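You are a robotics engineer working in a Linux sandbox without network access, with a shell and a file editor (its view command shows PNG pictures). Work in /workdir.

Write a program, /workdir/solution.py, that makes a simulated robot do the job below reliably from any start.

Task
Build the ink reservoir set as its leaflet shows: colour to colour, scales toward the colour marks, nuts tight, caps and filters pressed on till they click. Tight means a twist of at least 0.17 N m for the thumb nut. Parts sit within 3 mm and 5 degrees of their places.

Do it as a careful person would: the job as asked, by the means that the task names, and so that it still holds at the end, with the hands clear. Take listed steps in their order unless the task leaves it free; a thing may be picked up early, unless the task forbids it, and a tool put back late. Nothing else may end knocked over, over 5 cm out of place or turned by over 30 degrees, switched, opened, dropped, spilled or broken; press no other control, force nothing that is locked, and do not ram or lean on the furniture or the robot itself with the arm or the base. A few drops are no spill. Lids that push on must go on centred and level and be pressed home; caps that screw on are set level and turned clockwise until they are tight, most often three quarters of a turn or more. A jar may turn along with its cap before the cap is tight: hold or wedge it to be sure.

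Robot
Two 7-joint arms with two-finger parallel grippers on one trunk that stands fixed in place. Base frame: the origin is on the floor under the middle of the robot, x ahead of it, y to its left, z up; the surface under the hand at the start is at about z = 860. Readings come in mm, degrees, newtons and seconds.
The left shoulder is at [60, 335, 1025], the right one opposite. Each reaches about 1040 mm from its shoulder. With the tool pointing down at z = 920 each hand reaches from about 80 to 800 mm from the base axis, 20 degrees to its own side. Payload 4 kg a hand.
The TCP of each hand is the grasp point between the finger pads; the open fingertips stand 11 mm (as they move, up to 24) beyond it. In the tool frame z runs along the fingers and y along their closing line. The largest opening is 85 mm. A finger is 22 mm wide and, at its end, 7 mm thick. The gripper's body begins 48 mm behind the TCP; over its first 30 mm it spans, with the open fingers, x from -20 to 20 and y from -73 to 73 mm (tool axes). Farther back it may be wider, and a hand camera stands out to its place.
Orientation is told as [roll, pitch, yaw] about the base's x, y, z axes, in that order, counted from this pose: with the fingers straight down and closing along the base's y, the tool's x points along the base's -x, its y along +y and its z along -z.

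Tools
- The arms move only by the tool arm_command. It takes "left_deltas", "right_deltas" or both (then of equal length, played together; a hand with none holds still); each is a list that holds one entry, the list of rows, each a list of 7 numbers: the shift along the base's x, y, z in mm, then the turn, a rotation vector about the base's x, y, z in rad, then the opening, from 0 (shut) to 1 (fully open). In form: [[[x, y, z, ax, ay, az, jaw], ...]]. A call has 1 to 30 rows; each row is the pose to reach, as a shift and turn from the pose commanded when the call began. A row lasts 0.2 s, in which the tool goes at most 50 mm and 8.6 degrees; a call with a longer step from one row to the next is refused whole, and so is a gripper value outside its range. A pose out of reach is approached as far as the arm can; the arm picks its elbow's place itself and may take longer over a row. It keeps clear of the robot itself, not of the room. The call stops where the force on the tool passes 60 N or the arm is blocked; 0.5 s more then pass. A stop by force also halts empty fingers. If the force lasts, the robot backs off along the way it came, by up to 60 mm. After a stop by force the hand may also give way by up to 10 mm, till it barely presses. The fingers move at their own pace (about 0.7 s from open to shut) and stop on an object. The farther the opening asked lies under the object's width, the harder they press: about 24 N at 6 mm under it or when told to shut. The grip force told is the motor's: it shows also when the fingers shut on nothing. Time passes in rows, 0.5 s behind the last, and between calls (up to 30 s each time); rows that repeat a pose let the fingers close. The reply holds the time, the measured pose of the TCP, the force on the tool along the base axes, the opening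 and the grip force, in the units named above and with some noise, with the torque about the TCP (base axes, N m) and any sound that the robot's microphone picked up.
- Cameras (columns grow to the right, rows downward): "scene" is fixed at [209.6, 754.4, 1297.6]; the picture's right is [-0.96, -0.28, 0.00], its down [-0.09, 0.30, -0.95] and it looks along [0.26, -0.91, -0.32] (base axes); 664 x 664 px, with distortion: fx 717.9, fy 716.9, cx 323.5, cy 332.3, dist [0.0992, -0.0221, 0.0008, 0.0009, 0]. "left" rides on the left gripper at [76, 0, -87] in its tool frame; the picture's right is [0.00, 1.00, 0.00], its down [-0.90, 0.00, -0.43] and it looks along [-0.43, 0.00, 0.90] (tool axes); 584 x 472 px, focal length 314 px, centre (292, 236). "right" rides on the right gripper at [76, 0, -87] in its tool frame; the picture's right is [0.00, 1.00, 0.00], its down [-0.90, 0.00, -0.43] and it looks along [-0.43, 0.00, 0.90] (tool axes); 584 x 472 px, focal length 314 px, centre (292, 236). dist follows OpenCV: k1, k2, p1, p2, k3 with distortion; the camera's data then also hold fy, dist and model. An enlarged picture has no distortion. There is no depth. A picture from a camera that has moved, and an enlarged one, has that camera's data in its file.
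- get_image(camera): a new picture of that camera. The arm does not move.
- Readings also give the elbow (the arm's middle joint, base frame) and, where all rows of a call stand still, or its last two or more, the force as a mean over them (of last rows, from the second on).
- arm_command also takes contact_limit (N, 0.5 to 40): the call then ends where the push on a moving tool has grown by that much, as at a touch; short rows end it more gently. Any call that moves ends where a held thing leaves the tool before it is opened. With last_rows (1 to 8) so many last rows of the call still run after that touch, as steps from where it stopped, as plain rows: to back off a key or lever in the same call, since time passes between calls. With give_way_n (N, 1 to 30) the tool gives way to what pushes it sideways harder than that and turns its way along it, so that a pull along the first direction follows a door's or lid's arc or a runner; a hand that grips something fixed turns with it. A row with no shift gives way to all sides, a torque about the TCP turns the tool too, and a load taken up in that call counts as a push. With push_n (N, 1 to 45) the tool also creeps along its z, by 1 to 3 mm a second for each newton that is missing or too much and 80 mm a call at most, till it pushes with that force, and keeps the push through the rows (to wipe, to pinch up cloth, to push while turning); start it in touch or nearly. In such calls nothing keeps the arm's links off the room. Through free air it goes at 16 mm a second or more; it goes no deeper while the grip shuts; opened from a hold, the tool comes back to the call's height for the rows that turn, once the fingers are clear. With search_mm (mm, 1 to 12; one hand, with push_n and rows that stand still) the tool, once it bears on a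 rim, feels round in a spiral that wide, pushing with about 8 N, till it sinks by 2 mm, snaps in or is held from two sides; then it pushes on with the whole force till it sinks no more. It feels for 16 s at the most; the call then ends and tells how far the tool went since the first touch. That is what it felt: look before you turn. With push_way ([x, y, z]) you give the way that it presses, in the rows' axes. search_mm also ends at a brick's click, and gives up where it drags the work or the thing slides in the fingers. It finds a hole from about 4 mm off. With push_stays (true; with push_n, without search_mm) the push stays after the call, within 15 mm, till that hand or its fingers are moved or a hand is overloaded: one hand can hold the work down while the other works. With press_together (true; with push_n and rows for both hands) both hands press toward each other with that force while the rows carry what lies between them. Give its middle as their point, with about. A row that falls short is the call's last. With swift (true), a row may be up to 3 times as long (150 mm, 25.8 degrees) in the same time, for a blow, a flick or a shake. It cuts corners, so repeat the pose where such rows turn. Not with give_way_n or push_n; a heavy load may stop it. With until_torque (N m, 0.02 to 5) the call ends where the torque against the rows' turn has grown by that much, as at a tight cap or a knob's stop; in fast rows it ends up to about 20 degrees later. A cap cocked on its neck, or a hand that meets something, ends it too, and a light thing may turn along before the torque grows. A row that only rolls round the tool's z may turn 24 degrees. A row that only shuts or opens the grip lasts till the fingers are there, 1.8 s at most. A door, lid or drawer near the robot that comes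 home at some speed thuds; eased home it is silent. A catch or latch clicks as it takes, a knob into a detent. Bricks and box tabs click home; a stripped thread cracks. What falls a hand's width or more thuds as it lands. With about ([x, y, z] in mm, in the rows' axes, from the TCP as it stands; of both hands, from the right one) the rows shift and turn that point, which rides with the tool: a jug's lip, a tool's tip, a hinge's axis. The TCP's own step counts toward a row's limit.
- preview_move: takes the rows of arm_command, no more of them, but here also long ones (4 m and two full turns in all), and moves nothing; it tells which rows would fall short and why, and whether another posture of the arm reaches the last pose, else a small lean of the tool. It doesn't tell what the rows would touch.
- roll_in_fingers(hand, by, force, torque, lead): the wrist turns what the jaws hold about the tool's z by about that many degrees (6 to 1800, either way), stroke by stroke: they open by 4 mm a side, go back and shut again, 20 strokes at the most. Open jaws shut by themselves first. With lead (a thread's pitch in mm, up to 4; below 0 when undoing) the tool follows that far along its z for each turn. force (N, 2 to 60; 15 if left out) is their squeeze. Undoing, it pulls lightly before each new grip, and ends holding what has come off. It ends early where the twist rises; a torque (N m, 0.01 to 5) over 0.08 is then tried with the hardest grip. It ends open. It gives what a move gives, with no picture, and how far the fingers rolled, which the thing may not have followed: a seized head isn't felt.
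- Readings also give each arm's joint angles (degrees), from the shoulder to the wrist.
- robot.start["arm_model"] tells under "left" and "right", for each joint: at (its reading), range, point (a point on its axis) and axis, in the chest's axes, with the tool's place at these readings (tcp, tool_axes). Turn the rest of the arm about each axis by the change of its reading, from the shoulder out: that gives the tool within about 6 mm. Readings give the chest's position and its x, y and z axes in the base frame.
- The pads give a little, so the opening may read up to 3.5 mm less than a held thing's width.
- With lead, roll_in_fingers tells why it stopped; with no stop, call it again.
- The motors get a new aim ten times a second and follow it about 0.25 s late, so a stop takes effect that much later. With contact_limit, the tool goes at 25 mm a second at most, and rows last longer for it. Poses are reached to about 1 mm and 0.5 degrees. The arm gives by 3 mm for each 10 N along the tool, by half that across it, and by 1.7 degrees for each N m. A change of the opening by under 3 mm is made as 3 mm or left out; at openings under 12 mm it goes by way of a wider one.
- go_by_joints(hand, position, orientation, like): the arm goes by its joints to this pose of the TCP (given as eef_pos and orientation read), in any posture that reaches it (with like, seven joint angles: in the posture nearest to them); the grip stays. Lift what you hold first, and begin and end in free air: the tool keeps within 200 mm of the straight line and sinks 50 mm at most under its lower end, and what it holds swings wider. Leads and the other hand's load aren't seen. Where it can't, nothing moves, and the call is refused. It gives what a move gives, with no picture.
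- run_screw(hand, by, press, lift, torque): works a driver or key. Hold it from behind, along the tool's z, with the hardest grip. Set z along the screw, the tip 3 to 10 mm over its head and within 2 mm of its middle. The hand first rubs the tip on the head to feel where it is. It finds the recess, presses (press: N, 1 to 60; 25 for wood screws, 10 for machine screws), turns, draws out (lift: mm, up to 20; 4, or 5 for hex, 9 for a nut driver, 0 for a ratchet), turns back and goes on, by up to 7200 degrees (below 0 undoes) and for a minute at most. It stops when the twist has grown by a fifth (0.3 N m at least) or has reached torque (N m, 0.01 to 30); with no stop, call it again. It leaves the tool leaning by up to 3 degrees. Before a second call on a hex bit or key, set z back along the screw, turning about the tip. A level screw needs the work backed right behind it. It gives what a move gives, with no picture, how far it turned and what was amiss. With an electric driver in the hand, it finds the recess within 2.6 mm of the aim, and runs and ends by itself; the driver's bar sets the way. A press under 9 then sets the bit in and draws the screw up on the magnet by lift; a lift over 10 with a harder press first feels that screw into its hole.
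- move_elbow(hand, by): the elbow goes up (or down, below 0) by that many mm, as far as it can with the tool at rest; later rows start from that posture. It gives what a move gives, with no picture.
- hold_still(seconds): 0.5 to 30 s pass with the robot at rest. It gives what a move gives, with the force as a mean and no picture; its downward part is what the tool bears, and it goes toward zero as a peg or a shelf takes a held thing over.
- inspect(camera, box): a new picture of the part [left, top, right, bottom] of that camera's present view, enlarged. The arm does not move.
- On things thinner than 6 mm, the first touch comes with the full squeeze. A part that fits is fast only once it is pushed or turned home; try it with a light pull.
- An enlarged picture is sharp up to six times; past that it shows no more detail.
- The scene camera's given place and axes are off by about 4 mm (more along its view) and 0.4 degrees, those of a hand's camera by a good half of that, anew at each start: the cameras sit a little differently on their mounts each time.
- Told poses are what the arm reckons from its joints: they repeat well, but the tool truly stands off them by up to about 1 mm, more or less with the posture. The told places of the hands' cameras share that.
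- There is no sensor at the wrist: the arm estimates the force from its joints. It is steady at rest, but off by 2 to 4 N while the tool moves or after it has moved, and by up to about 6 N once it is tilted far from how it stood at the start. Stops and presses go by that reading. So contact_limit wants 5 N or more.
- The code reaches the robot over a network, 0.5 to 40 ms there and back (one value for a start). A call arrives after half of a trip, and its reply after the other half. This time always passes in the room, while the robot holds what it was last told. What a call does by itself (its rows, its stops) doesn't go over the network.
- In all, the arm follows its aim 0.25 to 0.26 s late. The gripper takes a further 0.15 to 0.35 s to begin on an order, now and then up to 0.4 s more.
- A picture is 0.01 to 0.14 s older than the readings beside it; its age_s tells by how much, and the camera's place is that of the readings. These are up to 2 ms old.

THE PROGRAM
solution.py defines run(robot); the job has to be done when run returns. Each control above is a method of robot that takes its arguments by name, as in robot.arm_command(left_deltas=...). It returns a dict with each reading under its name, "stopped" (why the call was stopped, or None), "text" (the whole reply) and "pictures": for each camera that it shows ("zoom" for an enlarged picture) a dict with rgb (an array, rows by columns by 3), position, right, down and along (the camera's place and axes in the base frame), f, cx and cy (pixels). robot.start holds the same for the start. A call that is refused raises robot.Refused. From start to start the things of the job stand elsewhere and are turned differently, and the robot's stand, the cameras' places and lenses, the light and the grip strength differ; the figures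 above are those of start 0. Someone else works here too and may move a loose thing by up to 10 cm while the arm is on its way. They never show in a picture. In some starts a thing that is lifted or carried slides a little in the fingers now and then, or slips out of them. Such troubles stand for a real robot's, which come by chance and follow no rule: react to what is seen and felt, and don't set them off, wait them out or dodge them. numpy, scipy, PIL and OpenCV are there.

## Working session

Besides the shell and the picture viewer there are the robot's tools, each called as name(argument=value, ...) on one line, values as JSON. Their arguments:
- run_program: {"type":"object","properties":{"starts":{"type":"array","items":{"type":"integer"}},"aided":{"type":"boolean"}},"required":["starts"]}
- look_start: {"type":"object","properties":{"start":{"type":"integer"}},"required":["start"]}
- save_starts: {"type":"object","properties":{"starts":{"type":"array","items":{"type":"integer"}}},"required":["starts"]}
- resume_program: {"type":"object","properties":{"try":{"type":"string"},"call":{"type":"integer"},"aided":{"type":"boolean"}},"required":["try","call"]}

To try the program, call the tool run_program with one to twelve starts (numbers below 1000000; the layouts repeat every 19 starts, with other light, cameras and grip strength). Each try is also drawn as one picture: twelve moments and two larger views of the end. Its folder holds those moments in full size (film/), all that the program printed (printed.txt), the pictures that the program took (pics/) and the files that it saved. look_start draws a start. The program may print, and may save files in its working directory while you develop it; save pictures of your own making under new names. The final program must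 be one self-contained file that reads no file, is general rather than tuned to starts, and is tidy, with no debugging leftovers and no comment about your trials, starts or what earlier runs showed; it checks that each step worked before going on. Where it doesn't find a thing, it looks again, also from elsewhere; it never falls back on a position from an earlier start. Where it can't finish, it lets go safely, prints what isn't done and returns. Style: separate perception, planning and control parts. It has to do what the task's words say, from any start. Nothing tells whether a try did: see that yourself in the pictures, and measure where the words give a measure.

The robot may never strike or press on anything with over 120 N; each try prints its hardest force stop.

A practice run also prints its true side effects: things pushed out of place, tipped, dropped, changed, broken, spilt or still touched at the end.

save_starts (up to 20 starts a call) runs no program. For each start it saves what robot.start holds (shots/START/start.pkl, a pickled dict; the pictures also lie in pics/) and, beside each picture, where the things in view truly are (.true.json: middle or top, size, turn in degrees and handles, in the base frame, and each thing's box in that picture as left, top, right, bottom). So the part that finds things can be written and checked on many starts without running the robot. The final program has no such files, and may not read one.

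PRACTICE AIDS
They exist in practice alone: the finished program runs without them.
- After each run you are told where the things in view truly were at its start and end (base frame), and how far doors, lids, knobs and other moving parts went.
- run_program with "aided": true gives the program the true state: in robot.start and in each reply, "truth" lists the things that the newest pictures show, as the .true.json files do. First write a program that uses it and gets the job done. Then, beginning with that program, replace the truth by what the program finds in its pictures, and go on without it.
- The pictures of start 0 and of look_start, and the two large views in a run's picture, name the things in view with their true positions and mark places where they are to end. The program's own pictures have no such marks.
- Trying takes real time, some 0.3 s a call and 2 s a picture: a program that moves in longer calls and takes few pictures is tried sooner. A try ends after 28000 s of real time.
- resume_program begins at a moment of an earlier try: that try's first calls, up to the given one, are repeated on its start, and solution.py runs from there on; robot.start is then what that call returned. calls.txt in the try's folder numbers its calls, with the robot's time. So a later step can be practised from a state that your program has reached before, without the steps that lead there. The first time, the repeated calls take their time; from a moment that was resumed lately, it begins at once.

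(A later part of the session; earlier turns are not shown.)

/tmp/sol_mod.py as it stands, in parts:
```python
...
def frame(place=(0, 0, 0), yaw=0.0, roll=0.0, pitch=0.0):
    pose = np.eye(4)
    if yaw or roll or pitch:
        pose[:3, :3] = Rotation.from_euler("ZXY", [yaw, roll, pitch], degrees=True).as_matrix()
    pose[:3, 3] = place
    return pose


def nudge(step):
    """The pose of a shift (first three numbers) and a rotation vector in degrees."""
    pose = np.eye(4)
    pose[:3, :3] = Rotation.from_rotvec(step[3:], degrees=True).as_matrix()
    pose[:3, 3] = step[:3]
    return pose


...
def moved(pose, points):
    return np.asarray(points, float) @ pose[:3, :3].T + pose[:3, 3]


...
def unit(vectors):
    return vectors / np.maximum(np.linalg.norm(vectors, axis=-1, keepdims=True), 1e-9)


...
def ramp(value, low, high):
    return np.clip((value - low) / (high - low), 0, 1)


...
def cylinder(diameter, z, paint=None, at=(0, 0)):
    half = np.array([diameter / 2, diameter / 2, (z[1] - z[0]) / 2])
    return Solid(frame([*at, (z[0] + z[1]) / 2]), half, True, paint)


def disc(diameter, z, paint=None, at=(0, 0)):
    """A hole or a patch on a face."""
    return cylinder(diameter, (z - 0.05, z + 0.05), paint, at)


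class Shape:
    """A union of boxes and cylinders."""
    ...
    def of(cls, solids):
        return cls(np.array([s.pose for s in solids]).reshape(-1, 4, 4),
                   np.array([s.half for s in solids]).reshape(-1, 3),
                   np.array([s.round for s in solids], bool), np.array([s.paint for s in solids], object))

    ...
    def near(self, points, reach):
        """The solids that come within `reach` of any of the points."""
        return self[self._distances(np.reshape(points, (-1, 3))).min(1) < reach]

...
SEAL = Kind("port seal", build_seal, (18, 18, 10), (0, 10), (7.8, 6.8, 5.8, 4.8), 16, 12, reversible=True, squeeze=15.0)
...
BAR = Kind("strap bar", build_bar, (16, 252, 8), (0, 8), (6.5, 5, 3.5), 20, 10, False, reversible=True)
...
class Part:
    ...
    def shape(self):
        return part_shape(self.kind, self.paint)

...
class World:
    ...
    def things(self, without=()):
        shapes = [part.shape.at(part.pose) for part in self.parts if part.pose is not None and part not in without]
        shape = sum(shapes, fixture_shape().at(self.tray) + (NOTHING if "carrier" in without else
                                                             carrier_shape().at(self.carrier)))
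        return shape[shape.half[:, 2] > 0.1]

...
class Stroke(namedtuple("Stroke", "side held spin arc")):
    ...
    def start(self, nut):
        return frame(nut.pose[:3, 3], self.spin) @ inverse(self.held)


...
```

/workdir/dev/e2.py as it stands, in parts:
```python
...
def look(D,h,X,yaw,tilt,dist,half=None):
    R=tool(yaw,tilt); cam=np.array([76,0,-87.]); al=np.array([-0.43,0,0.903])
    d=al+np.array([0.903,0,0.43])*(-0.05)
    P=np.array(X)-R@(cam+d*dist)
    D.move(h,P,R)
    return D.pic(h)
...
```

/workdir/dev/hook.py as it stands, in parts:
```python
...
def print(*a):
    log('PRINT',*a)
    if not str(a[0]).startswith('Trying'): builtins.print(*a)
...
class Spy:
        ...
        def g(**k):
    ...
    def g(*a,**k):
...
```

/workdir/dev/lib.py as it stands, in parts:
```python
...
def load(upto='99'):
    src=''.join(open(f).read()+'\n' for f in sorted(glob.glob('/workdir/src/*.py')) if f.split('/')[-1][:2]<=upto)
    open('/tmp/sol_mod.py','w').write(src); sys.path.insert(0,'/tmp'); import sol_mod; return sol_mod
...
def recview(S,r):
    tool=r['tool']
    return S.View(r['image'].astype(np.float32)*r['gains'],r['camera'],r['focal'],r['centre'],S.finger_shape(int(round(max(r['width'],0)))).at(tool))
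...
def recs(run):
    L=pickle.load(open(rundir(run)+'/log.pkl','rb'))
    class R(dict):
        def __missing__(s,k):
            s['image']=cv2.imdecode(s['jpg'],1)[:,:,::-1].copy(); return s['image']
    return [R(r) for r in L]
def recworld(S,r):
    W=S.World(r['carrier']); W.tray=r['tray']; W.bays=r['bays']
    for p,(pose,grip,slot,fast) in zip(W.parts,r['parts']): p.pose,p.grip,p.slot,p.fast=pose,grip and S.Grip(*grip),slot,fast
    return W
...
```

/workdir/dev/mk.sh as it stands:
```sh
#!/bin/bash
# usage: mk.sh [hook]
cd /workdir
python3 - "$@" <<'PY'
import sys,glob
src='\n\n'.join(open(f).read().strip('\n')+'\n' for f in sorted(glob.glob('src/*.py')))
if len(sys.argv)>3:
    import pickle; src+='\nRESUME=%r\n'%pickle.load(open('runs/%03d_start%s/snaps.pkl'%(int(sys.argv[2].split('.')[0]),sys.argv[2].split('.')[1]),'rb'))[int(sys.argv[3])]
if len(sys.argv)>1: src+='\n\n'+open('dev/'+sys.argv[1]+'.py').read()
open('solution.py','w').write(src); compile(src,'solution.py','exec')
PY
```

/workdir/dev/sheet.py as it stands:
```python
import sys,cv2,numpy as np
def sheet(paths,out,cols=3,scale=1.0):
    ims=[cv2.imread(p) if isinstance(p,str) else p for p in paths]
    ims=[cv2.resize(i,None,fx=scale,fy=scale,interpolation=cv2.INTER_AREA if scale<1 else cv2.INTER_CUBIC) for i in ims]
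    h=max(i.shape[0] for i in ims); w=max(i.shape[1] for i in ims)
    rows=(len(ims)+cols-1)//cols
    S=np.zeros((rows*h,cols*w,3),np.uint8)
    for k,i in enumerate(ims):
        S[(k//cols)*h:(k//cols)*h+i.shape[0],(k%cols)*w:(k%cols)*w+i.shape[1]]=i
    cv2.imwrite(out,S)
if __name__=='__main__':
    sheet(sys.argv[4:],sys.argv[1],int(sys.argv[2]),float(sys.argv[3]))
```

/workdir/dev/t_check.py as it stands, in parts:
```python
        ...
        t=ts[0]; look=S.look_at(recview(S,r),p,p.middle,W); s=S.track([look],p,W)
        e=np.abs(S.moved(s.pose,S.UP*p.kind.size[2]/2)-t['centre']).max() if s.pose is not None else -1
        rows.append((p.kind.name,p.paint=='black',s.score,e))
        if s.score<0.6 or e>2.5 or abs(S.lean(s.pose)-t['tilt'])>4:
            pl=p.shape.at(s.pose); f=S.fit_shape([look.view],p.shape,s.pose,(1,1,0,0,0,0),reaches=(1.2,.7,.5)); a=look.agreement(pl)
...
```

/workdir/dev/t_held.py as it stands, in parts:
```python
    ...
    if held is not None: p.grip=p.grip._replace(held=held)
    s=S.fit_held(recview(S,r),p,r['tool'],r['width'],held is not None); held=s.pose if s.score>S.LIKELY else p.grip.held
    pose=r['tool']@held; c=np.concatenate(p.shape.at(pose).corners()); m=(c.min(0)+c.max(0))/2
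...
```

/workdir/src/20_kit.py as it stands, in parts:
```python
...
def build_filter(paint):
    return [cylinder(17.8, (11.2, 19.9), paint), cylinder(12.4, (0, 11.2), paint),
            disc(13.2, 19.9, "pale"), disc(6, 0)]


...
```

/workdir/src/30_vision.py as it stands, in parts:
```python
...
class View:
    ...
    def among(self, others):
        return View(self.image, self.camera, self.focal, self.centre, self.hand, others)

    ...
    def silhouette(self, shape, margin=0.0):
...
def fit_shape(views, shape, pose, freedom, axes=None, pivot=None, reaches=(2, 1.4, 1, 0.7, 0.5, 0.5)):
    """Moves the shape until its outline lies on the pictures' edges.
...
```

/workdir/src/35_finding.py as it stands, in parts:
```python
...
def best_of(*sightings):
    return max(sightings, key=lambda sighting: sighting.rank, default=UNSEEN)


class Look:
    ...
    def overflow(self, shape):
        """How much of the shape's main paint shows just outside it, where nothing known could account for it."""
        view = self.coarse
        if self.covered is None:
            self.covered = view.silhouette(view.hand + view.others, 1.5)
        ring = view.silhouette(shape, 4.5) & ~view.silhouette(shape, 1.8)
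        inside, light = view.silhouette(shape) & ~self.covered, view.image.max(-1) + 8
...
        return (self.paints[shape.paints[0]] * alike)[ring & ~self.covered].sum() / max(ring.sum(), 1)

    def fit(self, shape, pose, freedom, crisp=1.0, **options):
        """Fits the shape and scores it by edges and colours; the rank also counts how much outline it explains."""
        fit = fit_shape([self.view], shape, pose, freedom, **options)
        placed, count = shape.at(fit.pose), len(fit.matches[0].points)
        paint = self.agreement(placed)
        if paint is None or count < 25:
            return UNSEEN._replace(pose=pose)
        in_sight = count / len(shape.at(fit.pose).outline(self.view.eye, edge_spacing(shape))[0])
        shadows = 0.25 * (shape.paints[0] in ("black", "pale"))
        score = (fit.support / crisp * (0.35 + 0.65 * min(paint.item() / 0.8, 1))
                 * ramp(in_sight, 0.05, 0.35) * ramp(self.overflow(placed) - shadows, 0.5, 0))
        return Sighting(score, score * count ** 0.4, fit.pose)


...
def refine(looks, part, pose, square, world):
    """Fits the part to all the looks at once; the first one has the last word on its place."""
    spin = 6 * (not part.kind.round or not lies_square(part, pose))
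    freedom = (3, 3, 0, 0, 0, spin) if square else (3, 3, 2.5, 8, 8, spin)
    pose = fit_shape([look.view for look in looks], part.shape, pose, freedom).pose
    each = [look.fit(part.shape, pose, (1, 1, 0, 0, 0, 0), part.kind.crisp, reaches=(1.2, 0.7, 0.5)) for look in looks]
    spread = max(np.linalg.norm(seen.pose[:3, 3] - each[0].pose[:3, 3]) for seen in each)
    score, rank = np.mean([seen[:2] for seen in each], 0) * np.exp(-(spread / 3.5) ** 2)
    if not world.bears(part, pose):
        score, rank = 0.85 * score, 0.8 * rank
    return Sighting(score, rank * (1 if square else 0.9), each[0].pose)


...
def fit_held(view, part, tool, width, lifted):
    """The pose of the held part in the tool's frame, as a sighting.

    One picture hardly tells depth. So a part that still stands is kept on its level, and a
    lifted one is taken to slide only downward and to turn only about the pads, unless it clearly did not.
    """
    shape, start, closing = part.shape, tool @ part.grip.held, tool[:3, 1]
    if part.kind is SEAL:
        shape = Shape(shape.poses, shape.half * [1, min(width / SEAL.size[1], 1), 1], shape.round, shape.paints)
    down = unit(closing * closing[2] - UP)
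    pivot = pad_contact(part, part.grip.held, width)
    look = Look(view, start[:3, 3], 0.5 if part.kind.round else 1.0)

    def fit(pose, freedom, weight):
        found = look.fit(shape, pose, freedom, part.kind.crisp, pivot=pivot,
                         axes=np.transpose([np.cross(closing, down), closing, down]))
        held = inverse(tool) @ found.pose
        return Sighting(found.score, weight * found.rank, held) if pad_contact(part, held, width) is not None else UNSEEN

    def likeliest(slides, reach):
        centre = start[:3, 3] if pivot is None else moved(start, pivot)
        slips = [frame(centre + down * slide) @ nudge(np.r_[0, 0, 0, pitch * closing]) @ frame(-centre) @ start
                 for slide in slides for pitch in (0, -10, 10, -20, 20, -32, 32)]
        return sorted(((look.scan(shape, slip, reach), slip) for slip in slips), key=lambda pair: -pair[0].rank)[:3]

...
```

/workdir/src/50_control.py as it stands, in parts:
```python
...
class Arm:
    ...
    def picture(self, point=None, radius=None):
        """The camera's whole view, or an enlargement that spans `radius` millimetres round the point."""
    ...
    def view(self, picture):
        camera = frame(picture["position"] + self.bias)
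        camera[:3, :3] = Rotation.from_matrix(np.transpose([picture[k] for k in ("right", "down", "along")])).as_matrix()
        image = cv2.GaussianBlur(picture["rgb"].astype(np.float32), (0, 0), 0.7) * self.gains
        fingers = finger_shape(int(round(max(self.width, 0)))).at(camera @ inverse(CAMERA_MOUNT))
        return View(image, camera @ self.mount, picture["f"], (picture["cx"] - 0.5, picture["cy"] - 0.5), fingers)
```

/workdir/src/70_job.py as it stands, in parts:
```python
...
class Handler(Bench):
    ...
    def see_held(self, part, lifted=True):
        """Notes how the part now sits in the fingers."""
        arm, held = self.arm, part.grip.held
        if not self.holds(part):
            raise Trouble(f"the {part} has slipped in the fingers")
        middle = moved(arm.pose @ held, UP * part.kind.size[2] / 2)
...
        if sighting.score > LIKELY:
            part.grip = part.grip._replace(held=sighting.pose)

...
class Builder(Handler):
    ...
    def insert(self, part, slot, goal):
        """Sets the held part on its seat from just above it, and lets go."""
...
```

View /tmp/a.png

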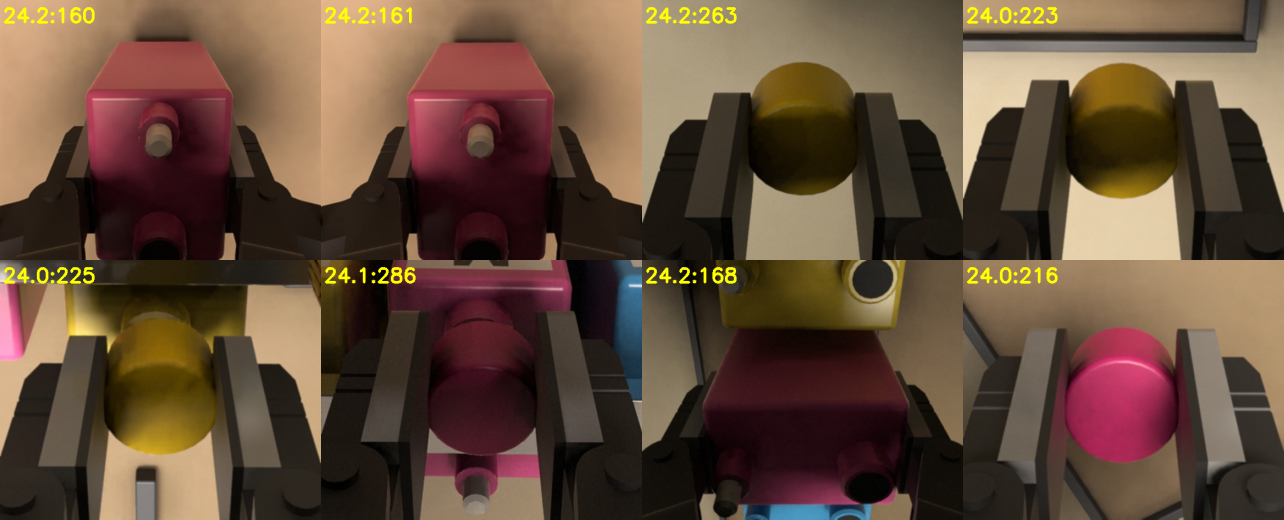

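```bash
cd /workdir; python3 - <<'EOF'
def sub(f,a,b,cnt=1):
    s=open(f).read(); assert a in s,(f,a); open(f,'w').write(s.replace(a,b,cnt))
s=open('src/35_finding.py').read()
i=s.index('    def likeliest(slides, reach):')
s=s[:i]+'''    def likeliest(slides, pitches, reach):
        centre = start[:3, 3] if pivot is None else moved(start, pivot)
        slips = [frame(centre + down * slide) @ nudge(np.r_[0, 0, 0, pitch * closing]) @ frame(-centre) @ start
                 for slide, pitch in product(slides, pitches)]
        return sorted(((look.scan(shape, slip, reach), slip) for slip in slips), key=lambda pair: -pair[0].rank)[:3]

    shifts = (0, 0.4, 2) if lifted else (2, 0.6, 0)
    likely = (*shifts, 0.3, 0 if part.kind.round else 3, 0)
    best = fit(start, likely, 1)
    if best.score < 0.75:
        best = best_of(best, fit(start, (*shifts, 0.3, 8, 0), 0.85),
                       *(fit(slip if lifted else scan.pose, likely, 0.95)
                         for scan, slip in (likeliest(range(-4, 15), (0,), 1.5) if lifted else likeliest((0,), (0,), 6))))
    if best.score < 0.55:
        free = (2, 0.6, 3, 8 if part.kind is SEAL else 0.5, 8, 0)
        best = best_of(best, *(fit(scan.pose, free, 0.72)
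                               for scan, _ in likeliest((0, -4, 4, 8), (0, -10, 10, -20, 20, -32, 32), 9)))
    return best
'''
open('src/35_finding.py','w').write(s)
sub('src/35_finding.py','''        inside, light = view.silhouette(shape) & ~self.covered, view.image.max(-1) + 8
        alike = ramp(light / np.percentile(light[inside], 30), 1.7, 1.3) if inside.any() else 1
        return (self.paints[shape.paints[0]] * alike)[ring & ~self.covered].sum() / max(ring.sum(), 1)
''','''        inside, paint = view.silhouette(shape) & ~self.covered, self.paints[shape.paints[0]]
        if shape.paints[0] == "black" and inside.any():
            light = view.image.max(-1) + 8
            paint = paint * ramp(light / np.percentile(light[inside], 30), 1.7, 1.3)
        return paint[ring & ~self.covered].sum() / max(ring.sum(), 1)
''')
sub('src/35_finding.py','''        shadows = 0.25 * (shape.paints[0] in ("black", "pale"))
''','''        shadows = {"black": 0.25, "pale": 1.0}.get(shape.paints[0], 0.0)
''')
EOF
cat > dev/t_dim.py <<'EOF'
import sys; sys.path.insert(0,'/workdir/dev')
from lib import *
S=load('40'); cases={'cap':[],'filter':[]}
for run in ('24.0','24.1','24.2'):
    L=recs(run); seen=set()
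    for i,r in enumerate(L):
        if not r['args'] or not r['truth']: continue
        W=recworld(S,r)
        if any(p.grip for p in W.parts): continue
        for t in r['truth']:
            k=t['name'].split()[-1]; key=(t['name'],tuple((r['camera'][:3,3]/10).round()))
            if k in cases and t['tilt']==0 and t['centre'][2]<880 and np.linalg.norm(np.array(t['centre'])-r['args'][0])<12 and key not in seen and np.linalg.norm(r['camera'][:3,3]-t['centre'])<260:
                seen.add(key); cases[k].append((recview(S,r),S.frame(np.array(t['centre'])-[0,0,7 if k=='cap' else 10])))
def ev(k,sh,tag):
    out=[]
    for v,p in cases[k]:
        f=S.fit_shape([v],sh,p,(2,2,0,0,0,0)); g=S.fit_shape([v],sh,f.pose,(3,3,2.5,8,8,0))
        away=S.unit((p[:3,3]-v.eye)*[1,1,0])
        out.append((f.support,g.support,np.degrees(g.pose[:3,2]@away),g.pose[2,3]-p[2,3],(f.pose[:3,3]-p[:3,3])@away))
    out=np.array(out); print(k,len(out),tag,out.mean(0).round(2),out[:,0].min().round(2),out[:,2].std().round(1))
for d,h,b in [(20.9,13.8,0),(20.9,13.2,0),(20.7,13.2,0),(20.7,13.6,.4),(20.7,12.8,0),(20.9,12.8,0)]:
    ev('cap',S.Shape.of([S.cylinder(d,(b,h),'pink')]),(d,h,b))
for d,h,b,e in [(17.8,19.9,11.2,13.2),(17.8,19.4,11.2,13.2),(17.6,19.4,11.6,13.2),(17.6,19.4,11.2,13.5),(17.8,19,11.2,13.2)]:
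    ev('filter',S.Shape.of([S.cylinder(d,(b,h),'pink'),S.cylinder(12.4,(0,b),'pink'),S.disc(e,19.9)]),(d,h,b,e))
EOF
python3 dev/t_dim.py
```

```text
cap 24 (20.9, 13.8, 0) [ 0.84  0.86  1.63 -0.5  -0.04] 0.75 1.8
cap 24 (20.9, 13.2, 0) [0.8  0.85 2.51 0.6  0.2 ] 0.67 1.8
cap 24 (20.7, 13.2, 0) [0.72 0.85 2.44 1.62 0.13] 0.58 1.8
cap 24 (20.7, 13.6, 0.4) [ 0.75  0.85  2.36  1.27 -0.06] 0.62 1.8
cap 24 (20.7, 12.8, 0) [0.65 0.84 2.92 2.34 0.37] 0.5 1.8
cap 24 (20.9, 12.8, 0) [0.73 0.84 3.13 1.28 0.39] 0.59 1.7
filter 26 (17.8, 19.9, 11.2, 13.2) [ 0.75  0.78  1.07 -1.09  0.44] 0.63 2.7
filter 26 (17.8, 19.4, 11.2, 13.2) [ 0.79  0.82  0.69 -0.3   0.44] 0.6 2.4
filter 26 (17.6, 19.4, 11.6, 13.2) [0.78 0.81 1.19 0.83 0.43] 0.7 2.7
filter 26 (17.6, 19.4, 11.2, 13.5) [ 0.75  0.8   1.76 -0.49  0.4 ] 0.69 2.6
filter 26 (17.8, 19, 11.2, 13.2) [0.81 0.83 0.54 0.42 0.51] 0.62 2.4
```

```bash
cd /workdir; sed -i 's/cylinder(17.8, (11.2, 19.9), paint)/cylinder(17.8, (11.2, 19.3), paint)/' src/20_kit.py; sed -i "s/e=np.abs(S.moved(s.pose,S.UP\*p.kind.size\[2\]\/2)-t\['centre'\]).max() if/c=np.concatenate(p.shape.at(s.pose).corners()); e=np.abs((c.min(0)+c.max(0))\/2-t['centre']).max() if/; s/s.score<0.6 or e>2.5/s.score<0.55 or e>3.2/" dev/t_check.py; (python3 dev/t_held.py 24.0 24.3 21.0 24.1 24.2 > /tmp/c1 &  sleep 3; python3 dev/t_check.py 24.0 24.1 24.2 > /tmp/c2; wait); grep -v "reservoir 0.[678]" /tmp/c1; cat /tmp/c2
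```

```text
24.0 139 pink reservoir 0.43 [-7.9, 0.0, 55.4] [-1.4, -0.1, -0.1] 1.8 0
24.0 193 thumb nut 0.72 [-1.5, 0.2, 34.3] [-4.6, 0.7, 5.0] 3.3 2
24.0 194 thumb nut 0.64 [-1.5, 0.1, 34.5] [-4.7, 1.2, 4.4] 3.3 2
24.0 211 blue filler cap 0.20 [-3.2, -0.4, 27.3] [0.1, 0.6, 0.9] 0.2 1
24.0 218 pink filler cap 0.46 [-4.2, -0.2, 28.1] [-0.1, 0.9, 0.9] 0.4 0
24.0 223 yellow filler cap 0.71 [-1.1, -0.2, 27.8] [-2.6, -1.1, 0.9] 0.0 0
24.0 225 yellow filler cap 0.44 [-0.3, -0.3, 27.4] [-1.6, -1.2, 0.8] 4.1 0
21.0 99 port seal 0.67 [-1.1, 0.1, 28.6] [-2.6, -0.5, 0.9] 0.1 0
21.0 106 port seal 0.43 [-1.0, -0.2, 31.6] [-2.2, 0.0, 1.3] 0.1 0
21.0 134 pink reservoir 0.59 [-7.5, 0.7, 59.0] [-2.6, 0.0, 0.5] 0.2 1
24.1 250 thumb nut 0.46 [-0.0, 0.2, 27.3] [1.4, 1.3, -0.8] 0.1 2
24.1 272 blue filler cap 0.25 [-3.6, -0.1, 27.6] [0.7, -1.0, 1.0] 0.2 1
24.1 286 pink filler cap 0.17 [-5.9, -0.4, 28.2] [0.9, -0.7, -0.0] 0.1 0
24.2 168 pink reservoir 0.36 [0.4, -1.6, 56.8] [0.1, -0.9, 0.2] 0.5 0
24.2 216 thumb nut 0.45 [-0.4, 0.8, 27.1] [0.0, 0.9, -0.7] 5.0 0
24.2 257 pink filler cap 0.42 [-0.1, -0.1, 27.6] [0.1, -0.2, 0.7] 0.3 1
24.2 258 pink filler cap 0.50 [-0.1, 0.2, 27.9] [0.0, -0.7, 0.6] 0.2 0
24.2 264 yellow filler cap 0.36 [3.4, -0.1, 27.8] [0.2, -0.3, 0.6] 0.1 0
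24.2 265 yellow filler cap 0.48 [3.4, 0.0, 27.9] [0.6, -0.3, 0.3] 0.1 0
24.2 363 blue vent filter 0.49 [-20.5, -0.5, 18.7] [-0.8, -0.3, 1.0] 89.7 88
24.2 367 blue vent filter 0.74 [3.7, 0.7, 29.2] [-2.0, -0.5, 3.2] 102.8 93
24.2 377 blue vent filter 0.48 [-1.0, -0.3, 31.9] [1.0, -0.5, -0.6] 0.2 0
filler cap 42 [0.17 0.7 ] mean [-0.4 -0.2  0.7  0.6] sd [1.  0.8 0.5 0.8]
port seal 60 [0.43 0.76] mean [-0.7 -0.1  0.1  0.4] sd [0.9 0.8 0.9 0.3]
reservoir 62 [0.36 0.71] mean [-1.3 -0.   0.9  0.7] sd [0.9 0.9 0.9 0.4]
strap bar 13 [0.53 0.68] mean [-0.6 -0.3  0.6  0.5] sd [0.8 0.9 0.8 0.3]
thumb nut 33 [0.45 0.64] mean [-0.1  0.  -0.1  2. ] sd [1.4 0.7 1.5 1.4]
vent filter 14 [0.48 0.61] mean [-0.5 -0.5  0.7  1.4] sd [0.8 0.7 1.2 2.4]
24.0 80 black reservoir S0.76 e4.6 lean0/0 sup0.59 paint0.88 over0.03 exposed1 d344
24.0 95 strap bar S0.78 e7.4 lean4/0 sup0.92 paint0.97 over0.30 exposed1 d130
24.1 65 port seal S0.29 e17.5 lean90/0 sup0.67 paint0.17 over0.06 exposed1 d339
24.1 67 yellow reservoir S0.64 e3.3 lean0/0 sup0.52 paint0.76 over0.00 exposed1 d270
24.1 124 strap bar S0.94 e4.8 lean6/0 sup0.94 paint0.90 over0.12 exposed1 d139
24.1 210 strap bar S0.78 e3.3 lean6/0 sup0.78 paint0.94 over0.07 exposed1 d147
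24.2 203 strap bar S0.78 e5.5 lean0/0 sup0.78 paint0.90 over0.04 exposed1 d145
24.2 224 thumb nut S0.46 e0.5 lean0/0 sup0.59 paint0.70 over0.14 exposed1 d152
24.2 320 blue vent filter S0.51 e2.7 lean80/93 sup0.52 paint0.98 over0.01 exposed1 d256
24.2 365 blue vent filter S0.76 e0.9 lean100/93 sup0.76 paint0.99 over0.00 exposed1 d159
('filler cap', False) 24 [0.72 0.77 0.87] [1.  1.5]
('filler cap', True) 9 [0.77 0.77 0.81] [0.6 1.4]
('port seal', False) 24 [0.29 0.73 0.91] [1.1 1.5]
('reservoir', False) 22 [0.64 0.66 0.79] [1.2 2.9]
('reservoir', True) 7 [0.64 0.7  0.77] [1.1 2.9]
('strap bar', False) 9 [0.76 0.77 0.78] [3.2 5.9]
('thumb nut', False) 16 [0.46 0.6  0.75] [0.8 1.7]
('vent filter', False) 8 [0.51 0.62 0.78] [0.9 1.7]
('vent filter', True) 14 [0.64 0.67 0.75] [1.3 1.7]
```

```bash
cd /workdir; python3 - <<'EOF'
def sub(f,a,b,cnt=1):
    s=open(f).read(); assert a in s,(f,a); open(f,'w').write(s.replace(a,b,cnt))
s=open('src/35_finding.py').read()
i=s.index('    shifts = (0, 0.4, 2) if lifted')
s=s[:i]+'''    def search(slid, pitches, turns, weight):
        if slid:
            return [fit(slip, (0, 0.4, 2, *turns), weight) for _, slip in likeliest(range(-4, 15, 2), pitches, 1.5)]
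        return [fit(scan.pose, (2, 0.6, 0, *turns), weight) for scan, _ in likeliest((0,), pitches, 7)]

    shifts = (0, 0.4, 2) if lifted else (2, 0.6, 0)
    slight, loose = (0.3, 0 if part.kind.round else 3, 0), (8 if part.kind is SEAL else 0.3, 8, 0)
    best = fit(start, (*shifts, *slight), 1)
    if best.score < 0.75:
        best = best_of(best, fit(start, (*shifts, *loose), 0.85), *search(lifted, (0,), slight, 0.95))
    if best.score < 0.55:
        pitches = (0, -10, 10, -20, 20, -32, 32)
        best = best_of(best, *search(True, pitches, loose, 0.8), *search(False, pitches, loose, 0.8))
    return best
'''
s=s.replace('''    One picture hardly tells depth. So a part that still stands is kept on its level, and a
    lifted one is taken to slide only downward and to turn only about the pads, unless it clearly did not.
''','''    One picture hardly tells depth. So the part may have slid either downward or sideways but
    not both: by preference downward once it is lifted, and sideways before.
''')
open('src/35_finding.py','w').write(s)
sub('src/35_finding.py','''    freedom = (3, 3, 0, 0, 0, spin) if square else (3, 3, 2.5, 8, 8, spin)
    pose = fit_shape([look.view for look in looks], part.shape, pose, freedom).pose
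''','''    freedom = (3, 3, 0, 0, 0, spin) if square else (3, 3, 2.5, 8, 8 * (part.kind is not BAR), spin)
    axes = pose[:3, :3] if part.kind is BAR and not square else None
    pose = fit_shape([look.view for look in looks], part.shape, pose, freedom, axes).pose
''')
sub('src/70_job.py','''        sighting = fit_held(arm.picture(middle, 0.5 * max(part.kind.size) + 14), part, arm.pose, arm.width, lifted)
''','''        view = arm.picture(middle, 0.5 * max(part.kind.size) + 14).among(self.world.things().near(middle, 200))
        sighting = fit_held(view, part, arm.pose, arm.width, lifted)
''')
sub('dev/t_held.py',"recview(S,r),p,","recview(S,r).among(W.things().near(r['args'][0],200)),p,")
EOF
(python3 dev/t_held.py 24.0 24.3 21.0 > /tmp/c1 &  sleep 3; python3 dev/t_held.py 24.1 24.2 > /tmp/c2; wait); cat /tmp/c1 /tmp/c2 | grep -v "reservoir 0.[678]"; dev/mk.sh hook
```

```text
24.0 139 pink reservoir 0.49 [-8.9, 0.2, 52.7] [-1.7, 0.1, -2.5] 3.1 0
24.0 223 yellow filler cap 0.71 [-1.1, -0.2, 27.8] [-2.6, -1.1, 0.9] 0.0 0
21.0 99 port seal 0.80 [-1.1, 0.1, 28.6] [-2.6, -0.5, 0.9] 0.1 0
21.0 134 pink reservoir 0.59 [-7.5, 0.7, 59.0] [-2.6, 0.0, 0.5] 0.2 1
filler cap 13 [0.69 0.73] mean [-0.7 -0.4  0.7  0.9] sd [0.8 1.  0.4 1.4]
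port seal 35 [0.58 0.81] mean [-1.  -0.1  0.   0.4] sd [0.9 0.6 0.9 0.3]
reservoir 30 [0.49 0.7 ] mean [-1.9 -0.4  0.9  0.7] sd [0.7 0.5 1.2 0.6]
strap bar 6 [0.63 0.72] mean [-1.1 -0.1  0.4  0.3] sd [0.2 0.2 0.5 0.2]
thumb nut 15 [0.53 0.63] mean [-0.   0.3 -0.5  1.9] sd [0.9 0.5 1.1 1.2]
24.2 168 pink reservoir 0.45 [0.1, -1.4, 56.2] [-0.0, -0.7, -0.4] 0.8 0
24.2 216 thumb nut 0.45 [-0.4, 0.8, 27.1] [0.0, 0.9, -0.7] 5.0 0
24.2 363 blue vent filter 0.49 [-20.5, -0.5, 18.7] [-0.8, -0.3, 1.0] 89.7 88
24.2 367 blue vent filter 0.74 [3.7, 0.7, 29.2] [-2.0, -0.5, 3.2] 102.8 93
filler cap 29 [0.63 0.73] mean [-0.3 -0.1  0.6  0.4] sd [1.1 0.7 0.6 0.4]
port seal 25 [0.62 0.74] mean [-0.2  0.   0.3  0.5] sd [0.6 0.9 0.8 0.3]
reservoir 32 [0.45 0.75] mean [-0.7  0.3  0.8  0.7] sd [0.7 1.  0.8 0.4]
strap bar 7 [0.53 0.65] mean [-0.1 -0.4  0.8  0.6] sd [0.7 1.2 0.9 0.3]
thumb nut 18 [0.45 0.69] mean [ 0.4 -0.3 -0.3  2.1] sd [0.6 0.7 0.7 1.7]
vent filter 14 [0.49 0.67] mean [-0.6 -0.5  0.6  1.4] sd [0.9 0.6 1.1 2.4]
```

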